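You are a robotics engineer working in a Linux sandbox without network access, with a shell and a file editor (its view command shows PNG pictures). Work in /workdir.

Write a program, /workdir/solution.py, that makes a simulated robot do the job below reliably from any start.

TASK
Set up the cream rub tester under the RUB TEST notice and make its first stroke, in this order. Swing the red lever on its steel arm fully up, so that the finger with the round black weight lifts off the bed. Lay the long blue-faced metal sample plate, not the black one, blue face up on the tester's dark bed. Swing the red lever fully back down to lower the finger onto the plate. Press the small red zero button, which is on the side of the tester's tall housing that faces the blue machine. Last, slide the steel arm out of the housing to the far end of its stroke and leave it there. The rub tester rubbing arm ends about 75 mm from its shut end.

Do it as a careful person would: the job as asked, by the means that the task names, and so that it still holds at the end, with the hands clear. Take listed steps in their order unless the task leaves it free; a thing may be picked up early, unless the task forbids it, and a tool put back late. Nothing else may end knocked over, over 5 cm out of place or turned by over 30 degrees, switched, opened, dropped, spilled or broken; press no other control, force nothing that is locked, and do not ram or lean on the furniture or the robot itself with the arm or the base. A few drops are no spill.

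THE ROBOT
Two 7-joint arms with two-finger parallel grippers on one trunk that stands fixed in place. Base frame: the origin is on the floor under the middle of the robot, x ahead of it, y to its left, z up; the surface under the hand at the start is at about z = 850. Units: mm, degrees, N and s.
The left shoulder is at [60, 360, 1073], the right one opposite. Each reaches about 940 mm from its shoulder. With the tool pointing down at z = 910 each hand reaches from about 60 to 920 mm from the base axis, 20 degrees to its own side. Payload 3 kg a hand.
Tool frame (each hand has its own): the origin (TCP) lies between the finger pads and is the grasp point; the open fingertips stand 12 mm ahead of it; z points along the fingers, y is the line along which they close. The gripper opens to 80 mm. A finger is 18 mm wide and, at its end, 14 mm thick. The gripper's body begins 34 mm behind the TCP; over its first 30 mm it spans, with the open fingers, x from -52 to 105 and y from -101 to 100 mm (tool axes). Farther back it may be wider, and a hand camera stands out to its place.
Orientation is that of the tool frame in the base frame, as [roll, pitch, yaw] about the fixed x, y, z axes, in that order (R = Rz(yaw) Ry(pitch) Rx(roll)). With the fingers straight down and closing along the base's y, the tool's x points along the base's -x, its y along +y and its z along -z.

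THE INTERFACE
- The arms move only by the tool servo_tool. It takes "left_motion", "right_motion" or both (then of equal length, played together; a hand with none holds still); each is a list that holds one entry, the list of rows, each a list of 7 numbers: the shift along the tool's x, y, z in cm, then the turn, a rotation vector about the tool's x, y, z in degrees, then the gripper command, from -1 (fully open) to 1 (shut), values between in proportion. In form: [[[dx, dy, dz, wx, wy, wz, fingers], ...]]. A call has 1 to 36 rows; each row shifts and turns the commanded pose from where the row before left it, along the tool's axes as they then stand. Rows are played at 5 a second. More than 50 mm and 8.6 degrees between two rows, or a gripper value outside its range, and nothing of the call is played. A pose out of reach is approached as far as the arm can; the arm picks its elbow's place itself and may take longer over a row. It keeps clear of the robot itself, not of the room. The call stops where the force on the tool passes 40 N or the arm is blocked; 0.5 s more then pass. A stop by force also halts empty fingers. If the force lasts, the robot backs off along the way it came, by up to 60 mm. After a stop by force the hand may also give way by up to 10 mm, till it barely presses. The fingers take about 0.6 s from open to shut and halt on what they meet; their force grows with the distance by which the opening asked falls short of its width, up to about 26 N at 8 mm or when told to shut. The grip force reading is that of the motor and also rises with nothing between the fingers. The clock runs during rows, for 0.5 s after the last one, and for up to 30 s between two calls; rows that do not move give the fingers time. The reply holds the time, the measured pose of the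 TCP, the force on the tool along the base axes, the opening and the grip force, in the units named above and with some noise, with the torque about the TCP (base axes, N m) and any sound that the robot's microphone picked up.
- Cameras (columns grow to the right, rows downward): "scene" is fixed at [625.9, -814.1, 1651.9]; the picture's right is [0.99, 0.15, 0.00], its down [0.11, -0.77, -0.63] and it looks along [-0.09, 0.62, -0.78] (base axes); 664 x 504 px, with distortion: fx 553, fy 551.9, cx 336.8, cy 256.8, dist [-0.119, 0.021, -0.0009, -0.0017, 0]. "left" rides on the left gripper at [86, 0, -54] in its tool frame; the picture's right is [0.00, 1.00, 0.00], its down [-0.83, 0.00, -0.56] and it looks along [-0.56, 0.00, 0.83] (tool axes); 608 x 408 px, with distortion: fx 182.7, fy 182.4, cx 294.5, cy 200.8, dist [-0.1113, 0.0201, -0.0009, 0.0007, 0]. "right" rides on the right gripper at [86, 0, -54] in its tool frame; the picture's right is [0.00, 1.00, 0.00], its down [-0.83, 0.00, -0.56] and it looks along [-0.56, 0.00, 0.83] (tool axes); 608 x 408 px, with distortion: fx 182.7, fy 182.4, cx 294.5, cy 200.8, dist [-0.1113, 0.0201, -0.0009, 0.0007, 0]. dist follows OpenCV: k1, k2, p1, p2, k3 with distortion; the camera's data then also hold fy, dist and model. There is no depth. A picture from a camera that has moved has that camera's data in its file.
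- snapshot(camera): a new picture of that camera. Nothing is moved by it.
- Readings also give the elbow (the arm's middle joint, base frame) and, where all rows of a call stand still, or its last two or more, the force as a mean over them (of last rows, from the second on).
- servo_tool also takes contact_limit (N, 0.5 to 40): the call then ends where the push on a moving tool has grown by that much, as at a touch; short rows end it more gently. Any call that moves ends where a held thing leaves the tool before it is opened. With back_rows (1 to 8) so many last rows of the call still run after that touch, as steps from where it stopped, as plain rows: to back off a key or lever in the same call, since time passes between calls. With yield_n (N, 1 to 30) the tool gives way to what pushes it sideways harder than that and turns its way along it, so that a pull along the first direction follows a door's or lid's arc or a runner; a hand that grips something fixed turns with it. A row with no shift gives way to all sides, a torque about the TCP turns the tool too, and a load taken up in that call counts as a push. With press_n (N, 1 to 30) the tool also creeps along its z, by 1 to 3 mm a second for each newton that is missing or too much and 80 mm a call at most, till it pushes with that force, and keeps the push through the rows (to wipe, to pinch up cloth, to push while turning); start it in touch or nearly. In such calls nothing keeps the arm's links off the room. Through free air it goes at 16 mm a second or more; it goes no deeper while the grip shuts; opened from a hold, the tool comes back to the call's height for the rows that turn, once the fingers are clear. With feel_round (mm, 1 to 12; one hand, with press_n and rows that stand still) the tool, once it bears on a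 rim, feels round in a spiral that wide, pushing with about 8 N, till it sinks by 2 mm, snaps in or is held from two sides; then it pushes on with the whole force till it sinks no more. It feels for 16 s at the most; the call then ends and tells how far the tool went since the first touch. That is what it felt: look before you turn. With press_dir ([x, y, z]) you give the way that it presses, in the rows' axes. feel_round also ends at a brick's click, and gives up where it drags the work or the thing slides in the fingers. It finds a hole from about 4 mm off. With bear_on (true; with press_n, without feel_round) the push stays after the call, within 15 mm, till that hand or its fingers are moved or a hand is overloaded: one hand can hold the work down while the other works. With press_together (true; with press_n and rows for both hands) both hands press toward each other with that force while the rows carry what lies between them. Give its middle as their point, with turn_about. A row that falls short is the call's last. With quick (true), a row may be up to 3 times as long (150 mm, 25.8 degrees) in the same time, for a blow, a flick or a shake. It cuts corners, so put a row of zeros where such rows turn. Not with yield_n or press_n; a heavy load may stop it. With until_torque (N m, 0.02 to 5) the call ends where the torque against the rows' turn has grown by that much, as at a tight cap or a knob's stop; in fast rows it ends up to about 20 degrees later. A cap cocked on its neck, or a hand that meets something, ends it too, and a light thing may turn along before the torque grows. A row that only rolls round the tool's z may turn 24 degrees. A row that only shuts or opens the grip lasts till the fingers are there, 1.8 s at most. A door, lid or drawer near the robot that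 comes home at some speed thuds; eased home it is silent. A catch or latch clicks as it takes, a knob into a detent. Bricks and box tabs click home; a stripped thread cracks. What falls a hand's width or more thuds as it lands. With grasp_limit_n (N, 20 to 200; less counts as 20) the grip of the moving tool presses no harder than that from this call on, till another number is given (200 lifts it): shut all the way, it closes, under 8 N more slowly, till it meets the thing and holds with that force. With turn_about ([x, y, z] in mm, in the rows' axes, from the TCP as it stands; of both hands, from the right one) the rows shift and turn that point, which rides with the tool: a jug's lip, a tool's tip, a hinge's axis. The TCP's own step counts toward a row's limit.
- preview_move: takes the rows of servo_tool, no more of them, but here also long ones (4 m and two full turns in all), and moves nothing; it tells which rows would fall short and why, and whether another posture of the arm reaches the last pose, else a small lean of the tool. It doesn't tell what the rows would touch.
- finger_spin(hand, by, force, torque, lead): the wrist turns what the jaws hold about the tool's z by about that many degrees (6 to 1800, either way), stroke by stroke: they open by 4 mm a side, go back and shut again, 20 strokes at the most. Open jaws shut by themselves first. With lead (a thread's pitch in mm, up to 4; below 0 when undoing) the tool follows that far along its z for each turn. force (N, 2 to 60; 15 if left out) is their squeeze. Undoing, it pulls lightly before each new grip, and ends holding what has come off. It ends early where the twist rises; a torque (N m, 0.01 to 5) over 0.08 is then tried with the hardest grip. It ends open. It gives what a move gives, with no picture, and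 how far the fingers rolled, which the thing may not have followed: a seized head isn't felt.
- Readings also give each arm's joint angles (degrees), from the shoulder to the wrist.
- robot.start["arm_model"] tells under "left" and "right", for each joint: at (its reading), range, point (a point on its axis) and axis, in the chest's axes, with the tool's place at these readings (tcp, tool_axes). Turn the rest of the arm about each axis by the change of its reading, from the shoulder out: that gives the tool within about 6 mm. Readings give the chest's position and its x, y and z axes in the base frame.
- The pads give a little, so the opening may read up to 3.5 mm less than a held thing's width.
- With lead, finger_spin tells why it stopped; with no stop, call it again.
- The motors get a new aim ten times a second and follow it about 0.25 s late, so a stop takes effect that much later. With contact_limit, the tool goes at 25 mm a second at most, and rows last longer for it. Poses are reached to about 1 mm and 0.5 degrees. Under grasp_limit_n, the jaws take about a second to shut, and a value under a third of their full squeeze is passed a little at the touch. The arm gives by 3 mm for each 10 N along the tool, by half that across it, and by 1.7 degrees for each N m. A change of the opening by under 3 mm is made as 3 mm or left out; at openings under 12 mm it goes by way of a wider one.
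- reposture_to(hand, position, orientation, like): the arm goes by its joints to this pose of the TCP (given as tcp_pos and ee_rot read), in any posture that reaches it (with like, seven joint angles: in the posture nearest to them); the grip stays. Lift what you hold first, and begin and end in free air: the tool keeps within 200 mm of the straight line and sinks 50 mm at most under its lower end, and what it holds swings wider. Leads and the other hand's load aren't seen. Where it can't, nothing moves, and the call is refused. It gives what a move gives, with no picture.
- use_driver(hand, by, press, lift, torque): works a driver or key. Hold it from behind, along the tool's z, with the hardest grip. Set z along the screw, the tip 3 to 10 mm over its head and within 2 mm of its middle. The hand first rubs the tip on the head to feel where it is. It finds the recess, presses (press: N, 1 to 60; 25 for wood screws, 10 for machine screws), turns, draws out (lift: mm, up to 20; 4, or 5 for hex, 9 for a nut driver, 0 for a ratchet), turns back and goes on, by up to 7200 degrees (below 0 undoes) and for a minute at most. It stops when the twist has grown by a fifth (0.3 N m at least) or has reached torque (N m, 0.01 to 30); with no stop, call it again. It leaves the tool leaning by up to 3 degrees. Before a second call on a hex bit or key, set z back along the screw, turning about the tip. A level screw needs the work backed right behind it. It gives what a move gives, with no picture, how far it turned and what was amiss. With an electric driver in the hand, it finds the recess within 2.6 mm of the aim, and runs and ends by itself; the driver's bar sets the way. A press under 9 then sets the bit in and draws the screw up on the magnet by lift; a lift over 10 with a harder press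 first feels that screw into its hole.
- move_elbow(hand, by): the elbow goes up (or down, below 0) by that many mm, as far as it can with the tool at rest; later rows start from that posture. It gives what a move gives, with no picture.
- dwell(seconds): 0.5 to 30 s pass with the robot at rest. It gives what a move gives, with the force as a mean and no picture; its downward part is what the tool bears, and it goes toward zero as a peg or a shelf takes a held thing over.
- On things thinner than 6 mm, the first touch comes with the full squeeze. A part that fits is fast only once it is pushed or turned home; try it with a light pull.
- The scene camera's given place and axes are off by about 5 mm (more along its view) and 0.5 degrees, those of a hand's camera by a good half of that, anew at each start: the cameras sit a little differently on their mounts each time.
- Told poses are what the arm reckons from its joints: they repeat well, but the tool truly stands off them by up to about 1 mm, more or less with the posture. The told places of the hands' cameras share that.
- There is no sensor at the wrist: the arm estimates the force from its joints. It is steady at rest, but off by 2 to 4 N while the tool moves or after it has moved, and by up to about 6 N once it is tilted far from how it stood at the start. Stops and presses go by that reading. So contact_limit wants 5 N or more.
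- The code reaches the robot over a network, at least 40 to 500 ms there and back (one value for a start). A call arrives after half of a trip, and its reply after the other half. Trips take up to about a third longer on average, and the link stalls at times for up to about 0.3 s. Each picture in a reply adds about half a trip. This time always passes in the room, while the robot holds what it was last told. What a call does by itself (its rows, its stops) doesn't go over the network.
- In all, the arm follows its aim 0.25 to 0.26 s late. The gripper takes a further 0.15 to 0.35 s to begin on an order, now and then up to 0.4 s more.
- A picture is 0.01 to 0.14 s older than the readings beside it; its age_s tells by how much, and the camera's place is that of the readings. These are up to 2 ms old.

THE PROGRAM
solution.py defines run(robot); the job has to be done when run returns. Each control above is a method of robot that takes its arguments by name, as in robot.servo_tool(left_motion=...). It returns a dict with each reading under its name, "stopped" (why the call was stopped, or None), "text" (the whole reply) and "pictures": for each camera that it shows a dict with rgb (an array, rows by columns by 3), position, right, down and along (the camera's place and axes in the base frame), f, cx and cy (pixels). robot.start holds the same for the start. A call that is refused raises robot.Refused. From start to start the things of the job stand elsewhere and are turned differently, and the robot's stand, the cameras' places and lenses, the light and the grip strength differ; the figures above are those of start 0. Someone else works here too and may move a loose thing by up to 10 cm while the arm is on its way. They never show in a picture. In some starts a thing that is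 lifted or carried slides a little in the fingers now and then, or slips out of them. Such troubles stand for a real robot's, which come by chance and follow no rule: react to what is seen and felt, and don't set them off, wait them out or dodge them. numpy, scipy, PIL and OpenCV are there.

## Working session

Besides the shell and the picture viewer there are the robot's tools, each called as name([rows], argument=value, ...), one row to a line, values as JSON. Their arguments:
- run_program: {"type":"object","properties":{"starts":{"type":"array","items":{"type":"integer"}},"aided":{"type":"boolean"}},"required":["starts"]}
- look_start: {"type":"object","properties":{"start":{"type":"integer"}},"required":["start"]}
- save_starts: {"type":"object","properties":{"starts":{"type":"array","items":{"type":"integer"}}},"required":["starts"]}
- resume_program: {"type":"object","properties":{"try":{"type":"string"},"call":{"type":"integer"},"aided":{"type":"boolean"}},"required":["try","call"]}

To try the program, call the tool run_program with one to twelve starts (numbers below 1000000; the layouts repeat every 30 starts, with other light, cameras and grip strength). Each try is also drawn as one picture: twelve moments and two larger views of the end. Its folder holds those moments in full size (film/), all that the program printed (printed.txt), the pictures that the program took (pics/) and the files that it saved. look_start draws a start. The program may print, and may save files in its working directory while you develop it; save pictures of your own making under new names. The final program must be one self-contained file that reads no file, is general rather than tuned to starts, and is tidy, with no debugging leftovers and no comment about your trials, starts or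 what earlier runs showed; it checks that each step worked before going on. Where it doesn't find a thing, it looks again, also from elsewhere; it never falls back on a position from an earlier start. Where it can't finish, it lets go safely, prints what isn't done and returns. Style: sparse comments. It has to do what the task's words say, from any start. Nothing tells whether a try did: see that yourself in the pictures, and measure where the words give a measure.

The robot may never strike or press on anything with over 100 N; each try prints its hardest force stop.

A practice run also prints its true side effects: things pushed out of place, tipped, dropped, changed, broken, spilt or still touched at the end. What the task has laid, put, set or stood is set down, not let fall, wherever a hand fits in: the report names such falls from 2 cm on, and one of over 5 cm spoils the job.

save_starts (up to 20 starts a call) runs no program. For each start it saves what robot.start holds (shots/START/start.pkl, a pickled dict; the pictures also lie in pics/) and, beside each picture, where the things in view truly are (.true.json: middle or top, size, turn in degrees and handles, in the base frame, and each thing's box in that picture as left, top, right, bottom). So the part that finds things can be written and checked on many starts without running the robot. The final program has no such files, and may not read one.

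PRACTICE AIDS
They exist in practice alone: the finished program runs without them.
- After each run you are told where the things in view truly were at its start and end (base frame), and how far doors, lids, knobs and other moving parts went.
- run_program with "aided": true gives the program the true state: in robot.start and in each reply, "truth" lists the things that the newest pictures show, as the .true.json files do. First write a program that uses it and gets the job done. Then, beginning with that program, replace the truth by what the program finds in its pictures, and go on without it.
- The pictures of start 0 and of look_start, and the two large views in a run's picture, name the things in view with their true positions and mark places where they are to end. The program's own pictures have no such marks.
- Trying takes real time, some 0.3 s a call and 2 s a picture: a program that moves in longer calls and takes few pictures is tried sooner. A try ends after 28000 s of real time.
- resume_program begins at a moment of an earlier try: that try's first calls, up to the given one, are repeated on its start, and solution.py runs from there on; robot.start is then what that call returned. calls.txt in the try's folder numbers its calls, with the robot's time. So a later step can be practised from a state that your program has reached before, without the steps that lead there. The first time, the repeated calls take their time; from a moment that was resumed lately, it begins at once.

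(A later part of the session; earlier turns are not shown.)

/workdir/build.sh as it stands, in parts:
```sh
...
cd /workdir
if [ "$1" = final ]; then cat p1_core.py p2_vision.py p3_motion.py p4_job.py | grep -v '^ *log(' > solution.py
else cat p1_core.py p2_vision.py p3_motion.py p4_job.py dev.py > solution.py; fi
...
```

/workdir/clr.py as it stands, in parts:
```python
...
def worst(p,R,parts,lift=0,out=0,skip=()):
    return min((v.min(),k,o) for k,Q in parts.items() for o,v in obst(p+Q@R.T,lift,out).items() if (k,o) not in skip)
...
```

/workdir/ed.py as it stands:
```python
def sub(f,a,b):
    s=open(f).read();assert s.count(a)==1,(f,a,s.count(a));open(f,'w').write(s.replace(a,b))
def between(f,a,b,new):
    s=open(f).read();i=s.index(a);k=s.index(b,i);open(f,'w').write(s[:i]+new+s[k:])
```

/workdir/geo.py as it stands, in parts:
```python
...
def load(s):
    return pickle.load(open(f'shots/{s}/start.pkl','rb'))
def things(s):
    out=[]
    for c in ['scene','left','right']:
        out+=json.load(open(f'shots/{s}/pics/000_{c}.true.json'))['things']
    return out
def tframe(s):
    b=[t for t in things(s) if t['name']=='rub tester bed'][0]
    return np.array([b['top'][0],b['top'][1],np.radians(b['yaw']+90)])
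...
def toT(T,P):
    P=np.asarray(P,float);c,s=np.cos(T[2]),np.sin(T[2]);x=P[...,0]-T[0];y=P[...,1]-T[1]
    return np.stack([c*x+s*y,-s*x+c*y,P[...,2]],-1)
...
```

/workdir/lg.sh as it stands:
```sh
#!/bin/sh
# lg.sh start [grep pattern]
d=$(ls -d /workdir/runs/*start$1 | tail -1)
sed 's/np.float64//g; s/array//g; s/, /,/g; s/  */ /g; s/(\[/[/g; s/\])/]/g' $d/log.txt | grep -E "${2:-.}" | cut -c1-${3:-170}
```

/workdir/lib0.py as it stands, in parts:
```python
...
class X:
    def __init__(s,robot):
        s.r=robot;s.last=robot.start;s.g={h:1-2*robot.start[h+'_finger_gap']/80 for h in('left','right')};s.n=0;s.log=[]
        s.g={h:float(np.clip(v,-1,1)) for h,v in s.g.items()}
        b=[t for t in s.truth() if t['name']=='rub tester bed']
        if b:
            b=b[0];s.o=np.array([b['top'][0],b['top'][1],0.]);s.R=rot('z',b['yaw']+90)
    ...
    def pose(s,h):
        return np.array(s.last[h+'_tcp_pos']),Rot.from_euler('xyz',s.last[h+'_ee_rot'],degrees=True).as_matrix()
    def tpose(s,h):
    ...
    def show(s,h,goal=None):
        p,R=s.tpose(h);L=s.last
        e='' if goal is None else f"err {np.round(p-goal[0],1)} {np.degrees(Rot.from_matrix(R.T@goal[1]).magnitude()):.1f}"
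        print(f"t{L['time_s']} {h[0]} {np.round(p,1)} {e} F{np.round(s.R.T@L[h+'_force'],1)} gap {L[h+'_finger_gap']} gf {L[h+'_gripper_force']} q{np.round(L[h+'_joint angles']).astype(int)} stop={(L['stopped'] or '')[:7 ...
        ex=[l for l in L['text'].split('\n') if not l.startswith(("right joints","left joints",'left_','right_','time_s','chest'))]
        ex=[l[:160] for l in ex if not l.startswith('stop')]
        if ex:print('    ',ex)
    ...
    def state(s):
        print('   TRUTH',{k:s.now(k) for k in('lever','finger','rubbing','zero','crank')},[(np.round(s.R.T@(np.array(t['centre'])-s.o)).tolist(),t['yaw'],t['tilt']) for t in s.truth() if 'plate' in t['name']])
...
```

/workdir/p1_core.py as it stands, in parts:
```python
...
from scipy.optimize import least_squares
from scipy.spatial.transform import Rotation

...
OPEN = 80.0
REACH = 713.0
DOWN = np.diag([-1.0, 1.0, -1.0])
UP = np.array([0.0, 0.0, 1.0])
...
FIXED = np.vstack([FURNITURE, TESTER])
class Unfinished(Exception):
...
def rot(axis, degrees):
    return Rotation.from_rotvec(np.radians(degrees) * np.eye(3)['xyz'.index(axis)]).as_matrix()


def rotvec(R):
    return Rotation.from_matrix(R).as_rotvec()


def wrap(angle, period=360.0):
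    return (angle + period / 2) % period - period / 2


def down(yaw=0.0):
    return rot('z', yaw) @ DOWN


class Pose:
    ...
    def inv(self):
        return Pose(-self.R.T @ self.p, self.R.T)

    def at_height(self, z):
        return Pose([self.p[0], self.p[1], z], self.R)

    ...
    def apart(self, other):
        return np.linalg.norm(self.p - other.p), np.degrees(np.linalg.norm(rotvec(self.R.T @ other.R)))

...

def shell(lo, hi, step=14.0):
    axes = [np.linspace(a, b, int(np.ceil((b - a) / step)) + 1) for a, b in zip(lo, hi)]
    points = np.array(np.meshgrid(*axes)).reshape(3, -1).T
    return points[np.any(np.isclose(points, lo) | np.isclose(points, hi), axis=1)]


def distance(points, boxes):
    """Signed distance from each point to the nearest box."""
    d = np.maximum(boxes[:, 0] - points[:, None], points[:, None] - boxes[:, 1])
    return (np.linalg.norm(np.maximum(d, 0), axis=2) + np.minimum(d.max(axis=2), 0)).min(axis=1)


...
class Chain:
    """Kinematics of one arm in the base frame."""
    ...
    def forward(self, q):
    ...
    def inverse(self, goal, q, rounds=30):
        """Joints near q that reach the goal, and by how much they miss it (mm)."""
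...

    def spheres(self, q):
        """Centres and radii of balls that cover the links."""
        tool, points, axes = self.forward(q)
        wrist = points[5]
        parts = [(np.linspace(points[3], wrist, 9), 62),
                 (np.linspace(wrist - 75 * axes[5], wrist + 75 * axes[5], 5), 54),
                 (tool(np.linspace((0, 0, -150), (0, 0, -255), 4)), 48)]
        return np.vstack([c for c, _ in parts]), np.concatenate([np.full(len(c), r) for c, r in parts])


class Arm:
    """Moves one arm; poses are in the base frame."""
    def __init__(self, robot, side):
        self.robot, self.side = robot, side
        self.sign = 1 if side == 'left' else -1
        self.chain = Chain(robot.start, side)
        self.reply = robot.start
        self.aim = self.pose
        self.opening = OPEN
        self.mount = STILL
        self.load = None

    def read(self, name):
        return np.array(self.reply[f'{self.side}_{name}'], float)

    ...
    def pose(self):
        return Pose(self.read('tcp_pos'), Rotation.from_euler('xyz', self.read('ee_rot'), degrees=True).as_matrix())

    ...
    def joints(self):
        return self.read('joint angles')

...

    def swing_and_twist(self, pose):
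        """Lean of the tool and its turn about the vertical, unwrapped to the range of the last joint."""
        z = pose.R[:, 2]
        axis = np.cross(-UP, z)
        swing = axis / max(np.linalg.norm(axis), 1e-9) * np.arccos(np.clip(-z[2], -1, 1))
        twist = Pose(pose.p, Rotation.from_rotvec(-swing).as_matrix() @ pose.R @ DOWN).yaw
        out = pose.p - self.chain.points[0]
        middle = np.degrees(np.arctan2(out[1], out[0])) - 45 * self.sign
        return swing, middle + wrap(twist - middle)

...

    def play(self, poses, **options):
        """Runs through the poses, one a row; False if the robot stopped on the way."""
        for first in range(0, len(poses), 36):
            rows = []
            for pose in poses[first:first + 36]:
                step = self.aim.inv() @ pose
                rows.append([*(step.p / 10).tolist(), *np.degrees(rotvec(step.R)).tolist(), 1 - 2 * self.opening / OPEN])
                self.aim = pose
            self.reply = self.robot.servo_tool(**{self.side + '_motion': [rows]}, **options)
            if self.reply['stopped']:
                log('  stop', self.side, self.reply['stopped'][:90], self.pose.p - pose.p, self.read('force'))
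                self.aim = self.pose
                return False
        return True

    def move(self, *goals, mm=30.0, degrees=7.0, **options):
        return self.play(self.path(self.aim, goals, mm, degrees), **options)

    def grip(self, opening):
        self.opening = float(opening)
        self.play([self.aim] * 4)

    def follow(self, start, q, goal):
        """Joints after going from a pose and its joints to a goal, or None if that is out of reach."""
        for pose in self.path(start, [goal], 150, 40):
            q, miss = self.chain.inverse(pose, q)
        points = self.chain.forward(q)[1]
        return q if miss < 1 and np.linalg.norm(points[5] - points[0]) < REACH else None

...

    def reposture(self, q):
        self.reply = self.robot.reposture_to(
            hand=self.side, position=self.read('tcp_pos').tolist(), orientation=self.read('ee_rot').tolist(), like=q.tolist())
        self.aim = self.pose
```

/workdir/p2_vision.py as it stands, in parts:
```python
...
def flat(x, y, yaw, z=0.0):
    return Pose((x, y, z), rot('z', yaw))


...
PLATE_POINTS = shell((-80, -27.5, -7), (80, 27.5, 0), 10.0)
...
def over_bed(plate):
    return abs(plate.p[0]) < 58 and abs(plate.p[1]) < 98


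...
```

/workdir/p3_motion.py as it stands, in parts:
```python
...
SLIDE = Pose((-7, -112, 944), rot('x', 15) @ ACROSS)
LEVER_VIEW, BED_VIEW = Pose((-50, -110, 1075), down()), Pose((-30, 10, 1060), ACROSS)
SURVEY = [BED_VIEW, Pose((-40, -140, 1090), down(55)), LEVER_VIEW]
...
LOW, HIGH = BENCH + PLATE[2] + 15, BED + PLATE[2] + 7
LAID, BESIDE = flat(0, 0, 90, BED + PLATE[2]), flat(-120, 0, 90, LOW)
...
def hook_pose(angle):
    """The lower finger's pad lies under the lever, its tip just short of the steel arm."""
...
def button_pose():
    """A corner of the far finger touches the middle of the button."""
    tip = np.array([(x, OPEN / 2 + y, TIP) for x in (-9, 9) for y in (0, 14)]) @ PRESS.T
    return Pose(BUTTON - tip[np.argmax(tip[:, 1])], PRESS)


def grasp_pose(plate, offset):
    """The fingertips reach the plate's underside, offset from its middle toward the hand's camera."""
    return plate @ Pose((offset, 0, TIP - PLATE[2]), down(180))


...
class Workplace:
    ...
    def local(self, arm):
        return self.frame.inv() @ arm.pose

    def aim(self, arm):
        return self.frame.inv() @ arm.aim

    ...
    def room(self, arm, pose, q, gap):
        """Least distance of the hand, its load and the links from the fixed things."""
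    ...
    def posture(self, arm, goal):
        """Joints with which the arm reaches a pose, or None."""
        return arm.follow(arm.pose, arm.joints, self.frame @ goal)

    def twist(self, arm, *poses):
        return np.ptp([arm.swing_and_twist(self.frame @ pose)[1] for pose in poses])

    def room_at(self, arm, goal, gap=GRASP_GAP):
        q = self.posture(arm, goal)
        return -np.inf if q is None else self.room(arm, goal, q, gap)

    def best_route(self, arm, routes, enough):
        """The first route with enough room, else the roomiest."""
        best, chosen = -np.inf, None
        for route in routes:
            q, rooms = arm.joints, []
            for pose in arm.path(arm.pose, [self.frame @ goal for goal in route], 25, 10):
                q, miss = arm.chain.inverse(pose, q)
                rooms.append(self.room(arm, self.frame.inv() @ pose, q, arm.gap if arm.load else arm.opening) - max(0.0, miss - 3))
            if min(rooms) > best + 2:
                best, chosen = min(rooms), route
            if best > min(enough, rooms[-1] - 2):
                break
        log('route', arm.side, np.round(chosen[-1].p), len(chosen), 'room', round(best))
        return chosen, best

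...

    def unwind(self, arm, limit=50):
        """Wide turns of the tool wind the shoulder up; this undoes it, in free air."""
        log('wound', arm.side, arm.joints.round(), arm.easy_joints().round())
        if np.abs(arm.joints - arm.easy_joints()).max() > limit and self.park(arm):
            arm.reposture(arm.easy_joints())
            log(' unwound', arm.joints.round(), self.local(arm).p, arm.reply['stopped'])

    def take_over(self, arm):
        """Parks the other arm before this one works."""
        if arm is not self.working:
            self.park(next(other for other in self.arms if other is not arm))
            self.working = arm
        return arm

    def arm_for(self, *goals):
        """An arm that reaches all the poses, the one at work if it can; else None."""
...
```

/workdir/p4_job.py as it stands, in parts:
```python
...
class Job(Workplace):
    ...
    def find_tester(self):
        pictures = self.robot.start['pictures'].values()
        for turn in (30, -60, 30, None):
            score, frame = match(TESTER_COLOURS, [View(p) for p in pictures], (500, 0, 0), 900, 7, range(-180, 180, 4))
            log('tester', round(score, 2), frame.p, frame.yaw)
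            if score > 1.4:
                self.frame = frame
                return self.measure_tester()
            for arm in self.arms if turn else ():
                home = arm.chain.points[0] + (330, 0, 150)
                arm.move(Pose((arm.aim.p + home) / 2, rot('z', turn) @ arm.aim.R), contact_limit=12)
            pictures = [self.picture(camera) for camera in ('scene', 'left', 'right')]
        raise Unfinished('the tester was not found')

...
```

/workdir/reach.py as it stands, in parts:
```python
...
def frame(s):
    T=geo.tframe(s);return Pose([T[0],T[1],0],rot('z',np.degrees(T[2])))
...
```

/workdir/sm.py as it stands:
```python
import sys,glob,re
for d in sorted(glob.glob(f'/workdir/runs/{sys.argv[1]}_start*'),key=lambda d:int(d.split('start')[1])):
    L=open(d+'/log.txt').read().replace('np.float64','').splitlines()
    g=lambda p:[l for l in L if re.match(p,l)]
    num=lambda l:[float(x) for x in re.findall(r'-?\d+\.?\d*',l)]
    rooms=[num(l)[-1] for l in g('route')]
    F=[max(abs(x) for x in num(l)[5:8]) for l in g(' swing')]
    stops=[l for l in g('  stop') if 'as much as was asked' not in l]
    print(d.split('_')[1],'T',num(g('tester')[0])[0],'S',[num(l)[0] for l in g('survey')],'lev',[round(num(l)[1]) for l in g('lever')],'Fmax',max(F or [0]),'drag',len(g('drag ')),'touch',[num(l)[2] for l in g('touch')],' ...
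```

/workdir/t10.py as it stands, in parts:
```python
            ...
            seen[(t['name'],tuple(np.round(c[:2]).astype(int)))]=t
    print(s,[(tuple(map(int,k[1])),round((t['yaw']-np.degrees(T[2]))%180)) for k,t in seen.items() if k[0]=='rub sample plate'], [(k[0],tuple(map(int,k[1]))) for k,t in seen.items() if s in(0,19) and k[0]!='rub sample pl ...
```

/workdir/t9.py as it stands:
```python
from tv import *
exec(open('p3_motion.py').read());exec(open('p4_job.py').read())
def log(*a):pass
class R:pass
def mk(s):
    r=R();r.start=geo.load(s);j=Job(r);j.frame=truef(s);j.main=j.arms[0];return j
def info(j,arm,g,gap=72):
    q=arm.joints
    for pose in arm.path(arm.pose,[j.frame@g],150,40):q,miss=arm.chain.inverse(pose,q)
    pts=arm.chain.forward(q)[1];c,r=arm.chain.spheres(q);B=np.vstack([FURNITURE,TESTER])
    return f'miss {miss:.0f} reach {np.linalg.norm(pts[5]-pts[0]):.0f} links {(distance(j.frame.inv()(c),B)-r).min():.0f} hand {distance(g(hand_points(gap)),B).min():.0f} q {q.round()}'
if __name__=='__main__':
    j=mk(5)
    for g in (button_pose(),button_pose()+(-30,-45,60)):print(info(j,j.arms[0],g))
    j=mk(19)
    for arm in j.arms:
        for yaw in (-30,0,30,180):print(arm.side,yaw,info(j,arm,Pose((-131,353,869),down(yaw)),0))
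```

View /workdir/runs/015_start35/film.png

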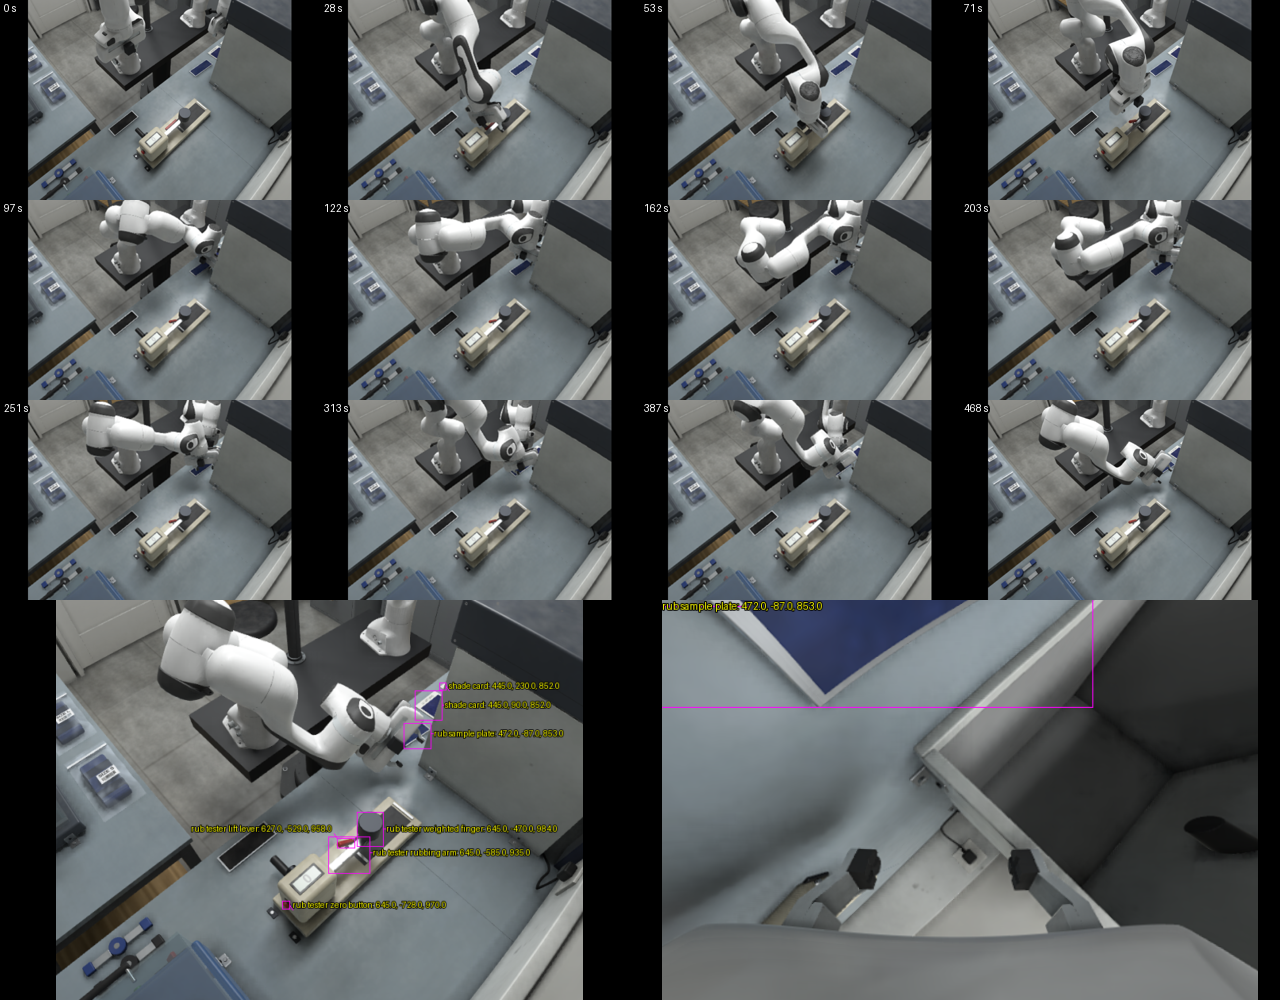

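```bash
cd /workdir
for s in 49 33 38 44 51; do echo "-- $s"; ./lg.sh $s 'wound|^drag|^grasp|settle|route left|gone' 150; done; python3 sm.py 015
```

```text
-- 49
route left [-315. 624. 1203.] 2 room 29
settle 2.3 0.3 [ -8. 1. 23. 117. -0. 62. 16.] None
settle 2.0 0.3 [ -8. 0. 22. 117. -0. 62. 14.] None
settle 1.5 0.2 [-27. 1. 42. 117. -1. 62. 15.] None
grasp right [-210.4 308.7 862. ] -84 lean 0
settle 2.3 0.6 [ 15. 40. 51. 93. -34. 64. -20.] None
wound right [ 15. 40. 51. 94. -34. 63. -20.] [ 36. 30. 23. 95. -14. 58. -32.]
grasp right [-203.6 293.5 862. ] -84 lean 0
settle 1.6 0.1 [ -41. 62. 96. 100. -62. 90. -209.] None
wound right [ -40. 62. 96. 100. -62. 90. -209.] [ 10. 12. 17. 105. -4. 64. 118.]
settle 114.4 84.4 [ -34. 91. 114. 99. -86. 114. -209.] None
settle 114.5 84.4 [ -34. 90. 114. 99. -86. 114. -209.] None
settle 114.5 84.4 [ -34. 90. 114. 99. -86. 114. -209.] None
settle 116.2 85.0 [ -30. 95. 118. 97. -91. 118. -209.] None
settle 116.3 84.9 [ -30. 95. 118. 97. -91. 118. -209.] None
settle 116.3 84.9 [ -30. 95. 118. 97. -91. 118. -209.] None
settle 140.1 84.9 [ -37. 92. 114. 107. -85. 113. -204.] None
settle 132.2 80.0 [ -35. 99. 118. 108. -90. 119. -209.] None
settle 132.3 80.0 [ -35. 99. 118. 108. -90. 119. -209.] None
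settle 110.2 80.2 [ -44. 78. 104. 107. -74. 99. -123.] None
settle 1.9 0.4 [-76. 16. 95. 122. -19. 61. 119.] None
settle 1.5 0.6 [-36. -50. 20. 139. 16. 89. -23.] None
-- 33
wound right [26. 14. 4. 84. -1. 83. 30.] [26. 13. 4. 84. -1. 83. 31.]
route left [ -30. 10. 1060.] 1 room 29
route left [ -40. -140. 1090.] 1 room 54
route left [ -50. -110. 1075.] 1 room 59
route left [ -50. -110. 1075.] 1 room 59
route left [ -54. -137. 990.] 1 room 14
route left [ -50. -110. 1075.] 3 room 23
route left [ -18. -151. 1040.] 1 room 40
settle 1.5 0.5 [ 2. 22. 8. 101. -4. 58. -33.] None
route left [ -50. -110. 1075.] 1 room 37
grasp left [-181.4 73.2 862. ] -175 lean 0
route left [-181. 73. 965.] 1 room 54
settle 1.5 0.5 [ 6. -22. 3. 159. 2. 42. 58.] None
route left [-120. 39. 879.] 3 room 14
route left [ -30. 10. 1060.] 1 room 33
wound left [ 16. -5. -16. 126. -2. 59. -44.] [ 1. -5. -1. 126. -0. 59. -45.]
route left [ -50. -110. 1075.] 1 room 50
settle 2.0 0.1 [ 20. 8. -12. 108. 2. 64. 53.] None
route left [ -68. -118. 1050.] 1 room 37
route left [ -50. -110. 1075.] 1 room 42
wound left [ 22. 8. -13. 108. 2. 64. 53.] [ 0. 8. 9. 108. -1. 64. 55.]
route left [-253. 65. 1203.] 1 room 73
settle 1.6 0.4 [ 30. -41. -8. 136. -5. 84. 25.] None
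 unwound [ 4. -40. 11. 135. 7. 85. 12.] [-252.9 64.6 1202.7] None
route left [-253. 65. 1203.] 1 room 105
route left [ -50. -110. 1075.] 1 room 59
route left [ -7. -127. 1050.] 1 room 44
route left [ -50. -71. 1075.] 1 room 43
route left [-253. 65. 1203.] 1 room 74
-- 38
route left [-315. 624. 1203.] 2 room 0
settle 1.5 0.4 [-32. 2. 47. 117. -1. 62. 16.] None
grasp right [-225.4 365.4 862. ] 125 lean 0
wound right [ 52. 35. 11. 84. -8. 61. 119.] [ 60. 35. -0. 84. -0. 61. 115.]
grasp right [-221.6 357.2 862. ] 124 lean 0
settle 2.2 0.6 [ 67. 16. -46. 105. 13. 64. 106.] None
wound right [ 67. 16. -46. 105. 13. 64. 107.] [ 10. 12. 17. 105. -4. 63. 118.]
 unwound [ -7. -45. 1. 139. 1. 86. -6.] [-276.1 -277.9 1202.9] None
settle 1.5 0.3 [ -1. -1. 16. 123. 0. 58. 105.] None
settle 3.0 0.4 [ -6. -3. -14. 140. 89. 40. 0.] None
settle 1.9 0.4 [ -5. -46. 0. 140. 0. 86. -5.] None
-- 44
route left [-413. 624. 1203.] 1 room 107
settle 1.8 0.3 [ 49. 34. -52. 89. 29. 71. 82.] None
grasp right [-203.8 374.2 862. ] -171 lean 0
settle 2.4 0.2 [ 62. 58. -20. 45. 18. 78. 38.] None
wound right [ 62. 58. -20. 46. 18. 78. 38.] [ 39. 60. 31. 46. -26. 79. 52.]
settle 2.1 0.2 [ 48. -58. -32. 138. -27. 96. 27.] None
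 unwound [ -7. -45. 1. 139. 1. 86. -6.] [-374.9 -279.3 1202.6] None
grasp right [-210.2 372.8 862. ] -171 lean 0
settle 2.5 0.4 [ 39. 58. 29. 50. -25. 78. 52.] None
settle 1.7 0.4 [ 40. 58. 29. 48. -25. 78. 52.] None
wound right [ 31. 29. -13. 79. 7. 72. 108.] [ 5. 30. 22. 79. -11. 72. 118.]
settle 1.9 0.3 [ -4. 21. -8. 118. 100. 38. -2.] None
settle 1.9 0.3 [16. 18. -4. 94. 1. 68. 12.] None
settle 2.2 0.1 [ 10. -46. -10. 139. -8. 87. 4.] None
-- 51
route left [-412. 624. 1203.] 1 room 212
settle 1.7 0.3 [-4. 18. 19. 95. -6. 68. 16.] None
grasp right [-215.6 366.8 862. ] 152 lean 0
settle 1.7 0.5 [ 67. 54. -27. 56. 22. 75. 73.] None
wound right [ 56. 37. -48. 79. 27. 75. 97.] [ 12. 29. 13. 80. -7. 71. 115.]
settle 3.7 0.7 [ 57. -64. -36. 138. -33. 99. 33.] None
 unwound [ -1. -45. -3. 139. -2. 86. -3.] [-375.8 -278.3 1203.5] None
settle 1.5 0.2 [ 15. 15. -3. 101. 1. 64. 102.] None
settle 2.2 0.1 [ 7. 18. 6. 94. -2. 68. 14.] None
settle 1.6 0.5 [10. 20. 6. 92. -2. 69. 17.] None
settle 3.1 0.4 [ 1. -45. -3. 139. -3. 86. -1.] None
start33 T 2.52 S [1.0] lev [0, 29, 51, 50, 0, 0, 0] Fmax 24.0 drag 0 touch [0.2] loads 3 gone 0 put [[0.9, 0.0, 886.3]] room 10.0 press 4 soft -1 hard 0 looks 16
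start35 T 2.31 S [1.0] lev [0, 26, 51] Fmax 32.5 drag 18 touch [0.3, 116.2, 85.3, 84.2, 88.7, 87.6, 85.5, 84.3, 77.5, 75.0, 70.2, 66.6, 60.6, 52.9, 43.6, 32.2, 16.2, 1.9, 0.0] loads 1 gone 0 put [] room -54.0 press 0 soft 83 hard 85 looks 46
start38 T 2.56 S [1.0] lev [0, 28, 50, 51, 0, 0, 0] Fmax 24.1 drag 0 touch [0.4] loads 3 gone 0 put [[-2.2, -2.3, 886.6]] room 10.0 press 3 soft 0 hard 0 looks 17
start44 T 2.33 S [0.97] lev [0, 30, 50, 51, 0, 0, 0] Fmax 25.7 drag 0 touch [-0.2] loads 3 gone 0 put [[0.4, 0.9, 887.1]] room 10.0 press 2 soft 0 hard 0 looks 17
start49 T 2.79 S [1.0] lev [0, 32, 50, 44, 43, 52, 0, 0, 0] Fmax 29.5 drag 0 touch [0.7] loads 3 gone 0 put [[-0.7, -1.3, 886.9]] room -175.0 press 3 soft 0 hard 0 looks 19
start51 T 2.25 S [1.0] lev [1, 26, 51, 50, 0, 0, 0] Fmax 29.3 drag 0 touch [-0.3] loads 3 gone 0 put [[0.3, -0.0, 887.4]] room 10.0 press 3 soft 0 hard 0 looks 17
```

```bash
cd /workdir && python3 - <<'E'
from ed import *
between('p1_core.py','    def swing_and_twist','    def play','''    def face(self, point):
        """Centres the range in which the tool turns about the vertical on what suits work at a point."""
        out = point - self.chain.points[0]
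        self.middle = np.degrees(np.arctan2(out[1], out[0])) - 45 * self.sign

    def path(self, start, q, goals, mm, degrees):
        """Poses from a start with joints q through the goals, turning the way that the last joint allows."""
        poses = []
        s0, t0 = swing_and_twist(start, self.sign * (q[6] - q[0] - q[2]))
        for goal in goals:
            shift, turn = start.apart(goal)
            s1, t1 = swing_and_twist(goal, t0 if turn < 15 else self.middle)
            turn = np.degrees(np.linalg.norm(s1 - s0)) + abs(t1 - t0)
            count = int(max(1, np.ceil(shift / mm), np.ceil(turn / degrees)))
            for f in np.arange(1, count + 1) / count:
                swing = Rotation.from_rotvec(s0 + f * (s1 - s0)).as_matrix()
                poses.append(Pose(start.p + f * (goal.p - start.p), swing @ down(t0 + f * (t1 - t0))))
            start, s0, t0 = goal, s1, t1
        return poses

''')
sub('p1_core.py','''def shell(''','''def swing_and_twist(pose, near):
    """A tool's lean (a rotation vector) and its turn about the vertical, counted near an angle."""
    z = pose.R[:, 2]
    axis = np.cross(-UP, z)
    swing = axis / max(np.linalg.norm(axis), 1e-9) * np.arccos(np.clip(-z[2], -1, 1))
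    twist = Pose(pose.p, Rotation.from_rotvec(-swing).as_matrix() @ pose.R @ DOWN).yaw
    return swing, near + wrap(twist - near)


def shell(''')
sub('p1_core.py',"self.path(self.aim, goals, mm, degrees)","self.path(self.aim, self.joints, goals, mm, degrees)")
sub('p1_core.py',"self.path(start, [goal], 150, 40)","self.path(start, q, [goal], 150, 40)")
sub('p1_core.py',"        self.opening = OPEN\n","        self.middle = 0.0\n        self.opening = OPEN\n")
sub('p3_motion.py',"arm.path(arm.pose, [self.frame @ goal for goal in route], 25, 10)","arm.path(arm.pose, q, [self.frame @ goal for goal in route], 25, 10)")
sub('p3_motion.py',"arm.swing_and_twist(self.frame @ pose)[1]","swing_and_twist(self.frame @ pose, arm.middle)[1]")
sub('p4_job.py',"""                self.frame = frame
                return""","""                self.frame = frame
                for arm in self.arms:
                    arm.face(frame.p)
                return""")
E
cat >> dev.py <<'E'
_play, _moves = Arm.play, []
def _saving_play(self, poses, **options):
    q0, a0 = self.joints, self.aim
    ok = _play(self, poses, **options)
    if len(poses) > 4 and a0.apart(poses[-1])[0] > 25:
        _moves.append((self.side, q0, [(p.p, p.R) for p in poses], self.joints, ok))
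        _pickle.dump((_moves, {k: v for k, v in self.robot.start.items() if k != 'pictures'}), open('moves.pkl', 'wb'))
    return ok
Arm.play = _saving_play
E
./build.sh; cat > t12.py <<'E'
from t9 import *
for s in (0,1,2,3,5,10,20):
    j=mk(s)
    for arm in j.arms:
        arm.face(j.frame.p);out=[]
        for nm,g in (('hook',hook_pose(0)),('btn',button_pose()),('btn0',button_pose()+(-30,-45,60)),('slide',SLIDE),('laid',grasp_pose(LAID,38))):
            q=j.posture(arm,g)
            if q is not None:out.append(f'{nm} tw {swing_and_twist(j.frame@g,arm.middle)[1]:.0f} est {arm.sign*(q[6]-q[0]-q[2]):.0f}')
        print(s,arm.side,round(arm.middle),out)
E
python3 t12.py
```

```text
1089 solution.py
0 right 68 ['hook tw -75 est -98', 'btn tw -94 est -3', 'btn0 tw -94 est -20', 'slide tw -90 est -80', 'laid tw -90 est -87']
0 left -84 ['hook tw -75 est -31', 'laid tw -90 est -87']
1 right 64 ['hook tw -75 est -106', 'btn tw -94 est -13', 'btn0 tw -94 est -25', 'slide tw -90 est -82', 'laid tw -90 est -89']
1 left -78 []
2 right 9 ['hook tw -120 est -172', 'btn tw -139 est -77', 'btn0 tw -139 est -89', 'slide tw -135 est -121', 'laid tw -135 est -133']
2 left -109 []
3 right 99 ['hook tw -30 est -43', 'btn tw -49 est -4', 'btn0 tw -49 est -9']
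3 left -43 ['hook tw -30 est 37', 'slide tw -45 est -41', 'laid tw -45 est -51']
5 right 40 ['hook tw -75 est 52', 'btn tw -94 est -46', 'btn0 tw -94 est -58', 'slide tw -90 est -80', 'laid tw -90 est -96']
5 left -98 []
10 right 60 ['hook tw -75 est -118', 'btn tw -94 est -20', 'btn0 tw -94 est -32', 'slide tw -90 est -82', 'laid tw -90 est -90']
10 left -80 []
20 right 11 ['hook tw -120 est -86', 'btn tw -139 est -74', 'btn0 tw -139 est -89', 'slide tw -135 est -119', 'laid tw -135 est -137']
20 left -111 []
```

```bash
cd /workdir && python3 - <<'E'
from ed import *
sub('p1_core.py','''    def path(self, start, q, goals, mm, degrees):
        """Poses from a start with joints q through the goals, turning the way that the last joint allows."""
        poses = []
        s0, t0 = swing_and_twist(start, self.sign * (q[6] - q[0] - q[2]))
''','''    def path(self, start, twist, goals, mm, degrees):
        """Poses from a start with that twist through the goals, turning the way that the last joint allows."""
        poses = []
        s0, t0 = swing_and_twist(start, twist)
''')
sub('p1_core.py',"self.path(self.aim, self.joints, goals, mm, degrees)","self.path(self.aim, self.twist, goals, mm, degrees)")
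sub('p1_core.py',"        self.middle = 0.0\n","        self.middle = 0.0\n        self.twist = swing_and_twist(self.pose, 0)[1]\n")
between('p1_core.py','    def play','    def move(','''    def play(self, poses, **options):
        """Runs through the poses, one a row; False if the robot stopped on the way."""
        for first in range(0, len(poses), 18):
            rows = []
            for pose in poses[first:first + 18]:
                step = self.aim.inv() @ pose
                shift, turn = step.p / 10, np.degrees(rotvec(step.R))
                rows.append([*shift.tolist(), *turn.tolist(), 1 - 2 * self.opening / OPEN])
                self.aim = pose
            self.reply = self.robot.servo_tool(**{self.side + '_motion': [rows]}, **options)
            self.twist = swing_and_twist(self.pose, self.twist)[1]
            if self.reply['stopped']:
                log('  stop', self.side, self.reply['stopped'][:90], self.pose.p - pose.p, self.read('force'))
                self.aim = self.pose
                return False
        return True

'''.replace('18','24'))
between('p1_core.py','    def follow','    def reposture','''    def follow(self, start, twist, q, goal):
        """Joints after going from a pose with its twist and joints to a goal, or None if that is out of reach."""
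        for pose in self.path(start, twist, [goal], 150, 40):
            q, miss = self.chain.inverse(pose, q)
        points = self.chain.forward(q)[1]
        return q if miss < 1 and np.linalg.norm(points[5] - points[0]) < REACH else None

    def easy_joints(self):
        """Joints for the present pose that are most like those at the start."""
        q = self.follow(self.chain.tool, 0, self.chain.zero, self.pose)
        return self.joints if q is None else q

''')
sub('p1_core.py',"""like=q.tolist())
        self.aim = self.pose
""","""like=q.tolist())
        self.aim, self.twist = self.pose, swing_and_twist(self.pose, self.middle)[1]
""")
sub('p1_core.py','''        return np.vstack([c for c, _ in parts]), np.concatenate([np.full(len(c), r) for c, r in parts])
''','''        if with_hand:
            parts.append((tool([(0, 0, -60)]), 120))
        return np.vstack([c for c, _ in parts]), np.concatenate([np.full(len(c), r) for c, r in parts])
''')
sub('p1_core.py',"def spheres(self, q):","def spheres(self, q, with_hand=False):")
sub('p3_motion.py',"arm.follow(arm.pose, arm.joints, self.frame @ goal)","arm.follow(arm.pose, arm.twist, arm.joints, self.frame @ goal)")
between('p3_motion.py','    def best_route','    def unwind','''    def other(self, arm):
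        return self.arms[arm is self.arms[0]]

    def best_route(self, arm, routes, enough):
        """The first route with enough room, else the roomiest, and its room."""
        gap = arm.gap if arm.load else arm.opening
        others, sizes = self.other(arm).chain.spheres(self.other(arm).joints, with_hand=True)
        best, chosen = -np.inf, None
        for route in routes:
            q, rooms = arm.joints, []
            for pose in arm.path(arm.pose, arm.twist, [self.frame @ goal for goal in route], 25, 10):
                q, miss = arm.chain.inverse(pose, q)
                centres, radii = arm.chain.spheres(q, with_hand=True)
                between = (cdist(centres, others) - radii[:, None] - sizes).min()
                rooms.append(min(between, self.room(arm, self.frame.inv() @ pose, q, gap)) if miss < 5 else -miss)
            if min(rooms) > best + 2:
                best, chosen = min(rooms), route
            if best > min(enough, rooms[-1] - 2) > 0:
                break
        log('route', arm.side, np.round(chosen[-1].p), len(chosen), 'room', round(best))
        return chosen, best

    def reach(self, arm, goal):
        """Takes the empty hand to a pose by a route that keeps clear; False if it did not get there."""
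        start = self.local(arm)
        height = max(start.p[2], goal.p[2], 1090)
        above = [start.at_height(height), goal.at_height(height)]
        routes = [[goal], [*above, goal]]
        for x in (-170, -260):
            near, far, high_near, high_far = [pose + (min(0, x - pose.p[0]), 0, 0) for pose in (start, goal, *above)]
            routes += [[high_near, goal], [near, goal], [near, far, goal], [high_near, high_far, goal]]
            routes += [[above[0], high_near, high_far, above[1], goal], [near, high_near, high_far, far, goal]]
        route, room = self.best_route(arm, routes, 25)
        if room < min(0, self.room(arm, start, arm.joints, arm.gap)) - 3:
            return False
        return self.move(arm, *route, mm=35 if room > 12 else 15) and self.settle(arm, goal)

    def travel(self, arm, goal, opening=OPEN):
        arm.opening = opening
        if not self.reach(arm, goal):
            self.unwind(arm, 0)
            if not self.reach(arm, goal):
                raise Unfinished(f'the {arm.side} arm found no free way')

    def settle(self, arm, goal):
        """Corrects what a free move left over."""
        for _ in range(3):
            shift, turn = self.local(arm).apart(goal)
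            if (shift < 1.5 and turn < 1) or shift > 15:
                break
            log('settle', round(shift, 1), round(turn, 1), arm.joints.round(), arm.reply['stopped'])
            arm.aim = arm.pose
            self.move(arm, goal, mm=20)
        shift, turn = self.local(arm).apart(goal)
        return shift < 4 and turn < 3

    def park(self, arm):
        shoulder = arm.chain.points[0]
        for angle, radius in ((30 if arm.sign > 0 else 5, 310), (-20, 340), (-45, 420)):
            goal = self.frame.inv() @ Pose(shoulder + rot('z', arm.sign * angle) @ (radius, 0, 130), down())
            if self.room_at(arm, goal) > 50 and self.reach(arm, goal):
                return True
        return False

''')
sub('p3_motion.py',"self.park(next(other for other in self.arms if other is not arm))","self.park(self.other(arm))")
sub('p1_core.py',"from scipy.spatial.transform","from scipy.spatial.distance import cdist\nfrom scipy.spatial.transform")
E
sed -i 's/arm.path(arm.pose,\[/arm.path(arm.pose,arm.twist,[/; s/j.main=j.arms\[0\];return j/j.main=j.arms[0];[a.face(j.frame.p) for a in j.arms];return j/' t9.py
./build.sh
cat > fake.py <<'E'
"""offline kinematic rehearsal of the whole job"""
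import geo,sys,copy,time,os
os.environ['OMP_NUM_THREADS']='1';os.environ['OPENBLAS_NUM_THREADS']='1'
for f in ('p1_core.py','p2_vision.py','p3_motion.py','p4_job.py'):exec(open(f).read())
np.set_printoptions(suppress=True,precision=1,linewidth=200)
LOG=[]
def log(*a):LOG.append(' '.join(str(x) for x in a))
def TRUTH(a):return ''
def truef(s):
    T=geo.tframe(s);return flat(T[0],T[1],np.degrees(T[2]))
class Robot:
    class Refused(Exception):pass
    def __init__(s,layout,rng):
        s.start={k:v for k,v in geo.load(layout).items() if k!='pictures'};s.state=dict(s.start);s.state['stopped']=None
        s.ch={k:Chain(s.start,k) for k in('left','right')};s.q={k:s.ch[k].zero.copy() for k in s.ch};s.cmd={k:s.ch[k].tool for k in s.ch}
        s.worst=(99,'');s.job=None;s.rng=rng;s.calls=0;s.rows=0;s.repost=0
        for k in s.ch:s.set(k,80)
        s.start=dict(s.state)
    def set(s,k,gap):
        t=s.ch[k].forward(s.q[k])[0]
        s.state.update({k+'_tcp_pos':t.p,k+'_ee_rot':Rotation.from_matrix(t.R).as_euler('xyz',degrees=True),k+'_joint angles':s.q[k].copy(),k+'_finger_gap':gap,k+'_force':np.zeros(3)})
        return t
    def servo_tool(s,left_motion=None,right_motion=None,**o):
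        k,rows=('left',left_motion[0]) if left_motion else ('right',right_motion[0]);s.calls+=1;s.rows+=len(rows)
        j=s.job;arm=j.arms[k=='left'];s.state['stopped']=None
        for r in rows:
            assert np.linalg.norm(r[:3])<=5 and np.linalg.norm(r[3:6])<=8.6,r
            s.cmd[k]=s.cmd[k]@Pose(np.array(r[:3])*10,Rotation.from_rotvec(np.radians(r[3:6])).as_matrix())
            s.q[k],miss=real_ik(s.ch[k],s.cmd[k],s.q[k],s.rng)
            gap=max((1-r[6])*40,j.thick if k==j.working.side else 0) if j.working else 80
            t=s.set(k,gap)
            if j.watch:
                room=j.room(arm,j.frame.inv()@t,s.q[k],gap)
                if room<s.worst[0]:s.worst=(round(room),k,(j.frame.inv()@t).p.round(),j.stage)
        if miss>3:s.cmd[k]=t;s.state['stopped']='short';log('SHORT',miss)
        s.state['heard']='click'
        return dict(s.state)
    def reposture_to(s,hand,position,orientation,like):
        s.q[hand]=s.ch[hand].inverse(s.cmd[hand],like)[0];s.set(hand,80);s.repost+=1;return dict(s.state)
def real_ik(ch,goal,q,rng):
    q=np.clip(q+rng.normal(0,0.7,7),ch.low,ch.high)
    return ch.inverse(goal,q)
class Fake(Job):
    watch=True;thick=0;stage='';held=False;slips=0
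    def look(s,arm):return 'close'
    def picture(s,c):return None
    def seek_plate(s):return s.plate+(*s.robot.rng.normal(0,6,2),0)
    def sight_plate(s,*a):
        if s.moved is not None:s.plate,s.moved=s.moved,None
        return s.plate
    def read_lever(s,travel=0.):
        s.travel(s.take_over(s.main),LEVER_VIEW+(0,travel,0));return s.lever
    def quiet(s,f,*a):
        s.watch=False;r=f(*a);s.watch=True;return r
    def swing(s,arm,pose_at,angle,end,beyond,step):
        s.move(arm,*[pose_at(a) for a in np.linspace(angle,end,6)]);s.lever=(end,0)
    def move(s,arm,*g,**o):
        w=s.watch
        if s.stage!='plate' and sys._getframe(1).f_code.co_name!='reach':s.watch=False
        if s.held and s.slips and s.robot.rng.random()<.25:
            p=s.local(arm)@arm.load
            if distance(p.at_height(857)(PLATE_POINTS),FIXED).min()>0:s.plate=flat(*p.p[:2],p.yaw,857);s.held=False;s.thick=0;s.slips-=1;log('SLIP');return False
        r=Job.move(s,arm,*g,**o);s.watch=w
        if arm.load and (s.held or 'press_n' in o):
            p=s.local(arm)@arm.load;s.plate=flat(*p.p[:2],p.yaw,887 if over_bed(p) else 857)
        return r
    def touch_down(s,arm,pose,margin):
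        s.move(arm,pose+margin*UP,mm=15);s.move(arm,pose,mm=5);return 0
    def pick_plate(s,arm,plate,grasp):
        s.touch_down(arm,grasp,11);s.thick=55;arm.grip(0);s.held=True
        arm.load=s.local(arm).inv()@Pose(plate.p,grasp.R@down(180))
        s.move(arm,s.aim(arm)+((HIGH if over_bed(plate) else LOW)-plate.p[2])*UP,mm=6);return s.held
    def put_plate(s,arm):
        Job.put_plate(s,arm)
    def holds_plate(s,arm):return s.held
    def check_load(s,arm):
        if s.held and over_bed(s.plate):s.watch=False
        return s.held
    def let_go(s,arm):
        s.held=False;s.thick=0;Job.let_go(s,arm);s.watch=True
    def pinch_lever(s,*a):s.thick=12;Job.pinch_lever(s,*a);s.thick=0
    def make_stroke(s):
        s.thick=34;s.lever=(0,0);r=s.read_lever
        def rl(t=0.):
            x=r(t);s.lever=(0,78);return x
        s.read_lever=rl;Job.make_stroke(s)
def plates(layout):
    T=geo.tframe(layout);P={tuple(geo.toT(T,t['centre'])[:2].round()):t['yaw']-np.degrees(T[2]) for t in geo.things(layout) if t['name']=='rub sample plate'}
    k=max(P,key=lambda k:k[1]);return flat(*k,P[k],857)
def trial(arg):
    layout,seed=arg;LOG.clear()
    rng=np.random.default_rng(seed*30+layout);r=Robot(layout,rng);j=r.job=Fake(r);j.frame=truef(layout);j.lever=(0,0)
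    for a in j.arms:a.face(j.frame.p)
    j.plate=plates(layout);j.moved=None;j.slips=seed%3==2
    while seed and j.moved is None:
        d=rot('z',rng.uniform(0,360))@(rng.uniform(40,100),0,0);p=flat(*(j.plate.p+d)[:2],j.plate.yaw+rng.uniform(-20,20),857);pts=p(PLATE_POINTS)
        if distance(pts,FIXED).min()>10 and pts[:,0].min()>-265:j.moved=p
    where=j.moved or j.plate;res='ok'
    try:
        arm=j.main=j.arm_for(grasp_pose(LAID,38),hook_pose(0),SLIDE)
        for p in SURVEY:j.travel(arm,p)
        for j.stage,f in(('up',j.raise_lever),('plate',j.lay_plate),('down',j.lower_lever),('button',j.press_button),('stroke',j.make_stroke)):log('==',j.stage);f()
        j.park(j.working)
    except Unfinished as e:res=f'FAIL {j.stage}: {e}'
    n=lambda k:sum(l.startswith(k) for l in LOG)
    return dict(layout=layout,seed=seed,res=res,at=(*where.p[:2].round().astype(int).tolist(),round(where.yaw%180)),worst=r.worst,grasp=n('grasp'),drag=n('drag '),short=n('SHORT'),repost=r.repost,rows=r.rows,slip=n('SLIP')),list(LOG)
if __name__=='__main__':
    if sys.argv[1]=='one':
        o,L=trial((int(sys.argv[2]),int(sys.argv[3])));print('\n'.join(L));print(o)
    else:
        from multiprocessing import Pool
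        R=[o for o,_ in Pool(os.cpu_count()).map(trial,[(l,s) for s in range(int(sys.argv[1]),int(sys.argv[2])) for l in range(30)],1)]
        for o in R:
            if o['res']!='ok' or o['worst'][0]<2 or o['short'] or o['grasp']+o['drag']>5+2*o['slip']:print(*o.values())
        print(len(R),'trials; fail',sum(o['res']!='ok' for o in R),'drag',np.mean([o['drag']>0 for o in R]),'repost',np.mean([o['repost'] for o in R]),'rows',np.mean([o['rows'] for o in R]))
E
nproc; time python3 fake.py one 5 0 | cut -c1-150 | grep -v -E 'press|settle'
```

```text
1113 solution.py
2
route left [-316.  925. 1203.] 1 room 114
route right [ -30.   10. 1060.] 1 room 55
route right [ -40. -140. 1090.] 1 room 54
route right [ -50. -110. 1075.] 1 room 59
== up
route right [ -50. -110. 1075.] 1 room 59
route right [ -54. -137.  990.] 1 room 14
route right [ -50. -110. 1075.] 3 room 24
route right [ -18. -151. 1040.] 1 room 40
route right [ -50. -110. 1075.] 1 room 41
== plate
grasp right [-176.6  348.1  862. ] 86 lean 0
route right [-177.  348.  965.] 3 room 23
wound right [-58. -39.  90. 131.  47.  59.  97.] [-59. -17.  94. 133.  23.  48. 113.]
grasp right [-182.3  350.9  862. ] 86 lean 0
route right [-182.  351.  965.] 1 room 26
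route right [-120.   38.  877.] 4 room 21
put [ -0.  -0. 883.] [0. 0. 0.]
route right [ -30.   10. 1060.] 1 room 31
wound right [-103.  -22.   93.  117.   25.   65.   68.] [-26.   2.  22. 118.  -1.  60.  87.]
route right [-276.   23. 1203.] 1 room 68
 unwound [-16. -46.   7. 139.   5.  86. -11.] [-276.1   23.1 1202.8] None
== down
route right [ -50. -110. 1075.] 1 room 59
route right [ -68. -118. 1050.] 1 room 37
route right [ -50. -110. 1075.] 1 room 43
== button
route right [ -65. -369. 1005.] 1 room 10
== stroke
route right [ -50. -110. 1075.] 1 room 20
route right [  -7. -128. 1050.] 1 room 44
slide grip 34.0 [0. 0. 0.]
slid [ -7.  -34.2 944.1] [0. 0. 0.] None 
route right [ -50.  -71. 1075.] 1 room 43
route right [-276.   23. 1203.] 1 room 77
{'layout': 5, 'seed': 0, 'res': 'ok', 'at': (-185, 313, 86), 'worst': (-22, 'right', array([ -7., -34., 944.]), 'stroke'), 'grasp': 2, 'drag': 0, 'sho
real	0m5.456s
user	0m5.010s
sys	0m0.174s
```

```bash
cd /workdir && python3 - <<'E'
from ed import *
sub('fake.py',"if s.stage!='plate' and sys._getframe(1).f_code.co_name!='reach':s.watch=False","if sys._getframe(1).f_code.co_name=='reach':s.watch=True")
sub('fake.py',"watch=True;thick=0","watch=False;thick=0")
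sub('fake.py',"log('==',j.stage);f()","log('==',j.stage);j.watch=j.stage=='plate';f()")
sub('fake.py',"import geo,sys,copy,time,os\nos.environ['OMP_NUM_THREADS']='1';os.environ['OPENBLAS_NUM_THREADS']='1'","import os\nos.environ['OMP_NUM_THREADS']='1';os.environ['OPENBLAS_NUM_THREADS']='1'\nimport geo,sys,copy,time")
E
time python3 fake.py 0 4
```

```text
0 0 ok (-212, 301, 135) (-2, 'left', array([ -86.,   92., 1178.]), '') 1 0 0 0 495 0
6 0 ok (-166, 182, 140) (-2, 'left', array([-107.,  100., 1170.]), '') 2 0 0 0 487 0
8 0 ok (-200, 326, 124) (1, 'left', array([-111.,   98., 1130.]), '') 1 0 0 1 508 0
18 0 ok (-210, 4, 137) (-58, 'left', array([ -28.,  152., 1179.]), '') 2 0 0 0 481 0
20 0 ok (-225, 192, 63) (7, 'right', array([ -0.,  38., 899.]), 'plate') 2 0 2 1 489 0
0 1 ok (-160, 264, 134) (-3, 'left', array([ -72.,   91., 1173.]), '') 2 0 0 1 512 0
6 1 ok (-139, 240, 156) (-2, 'left', array([-108.,  100., 1169.]), '') 2 0 0 1 514 0
18 1 ok (-199, 49, 120) (-58, 'left', array([ -28.,  152., 1179.]), '') 2 0 0 0 482 0
20 1 ok (-204, 104, 65) (7, 'right', array([-14.,  38., 899.]), 'plate') 2 0 1 1 486 0
0 2 ok (-173, 321, 123) (-3, 'left', array([ -72.,   91., 1173.]), '') 3 0 0 2 594 1
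1 2 ok (-191, 205, 95) (-7, 'right', array([-77.,  38., 885.]), 'plate') 3 1 0 1 669 1
3 2 ok (-183, 120, 2) (7, 'left', array([ -5.,  38., 899.]), 'plate') 3 0 1 1 562 1
4 2 ok (-176, 231, 165) (-7, 'right', array([-77.,  38., 885.]), 'plate') 3 2 0 2 647 1
6 2 ok (-113, 222, 138) (-2, 'left', array([-107.,  100., 1170.]), '') 2 1 0 1 567 0
11 2 ok (-108, 214, 167) (-7, 'right', array([-77.,  38., 885.]), 'plate') 4 2 0 2 690 1
13 2 ok (-165, 8, 15) (-7, 'right', array([-77.,  38., 885.]), 'plate') 4 1 0 2 623 1
15 2 ok (-181, 372, 83) (0, 'right', array([ -0.,  30., 899.]), 'plate') 2 0 0 1 514 0
17 2 ok (-182, 144, 31) (-7, 'right', array([-77.,  38., 885.]), 'plate') 4 1 0 1 619 1
18 2 ok (-178, -49, 140) (-58, 'left', array([ -28.,  152., 1179.]), '') 3 0 0 0 525 1
19 2 ok (-165, 312, 113) (-7, 'right', array([-76.,  37., 885.]), 'plate') 3 1 0 3 697 1
24 2 ok (-141, 46, 54) (-7, 'right', array([-77.,  38., 885.]), 'plate') 3 1 0 1 613 1
25 2 ok (-133, 49, 114) (-7, 'right', array([-77.,  50., 885.]), 'plate') 4 1 0 1 605 1
0 3 ok (-171, 277, 128) (-3, 'left', array([ -72.,   92., 1173.]), '') 2 0 0 1 513 0
3 3 ok (-96, 144, 19) (-61, 'left', array([ -5.,  50., 899.]), 'plate') 2 0 0 1 555 0
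6 3 ok (-177, 99, 142) (-2, 'left', array([-107.,  100., 1170.]), '') 2 0 0 0 490 0
8 3 ok (-198, 390, 121) (1, 'left', array([-111.,   98., 1130.]), '') 2 0 0 1 515 0
18 3 ok (-162, -57, 122) (-58, 'left', array([ -28.,  152., 1179.]), '') 2 0 0 0 481 0
20 3 ok (-161, 162, 72) (0, 'right', array([ -0.,  30., 899.]), 'plate') 2 0 4 1 490 0
120 trials; fail 0 drag 0.25833333333333336 repost 0.9583333333333334 rows 525.8916666666667
real	4m18.441s
user	8m27.988s
sys	0m0.389s
```

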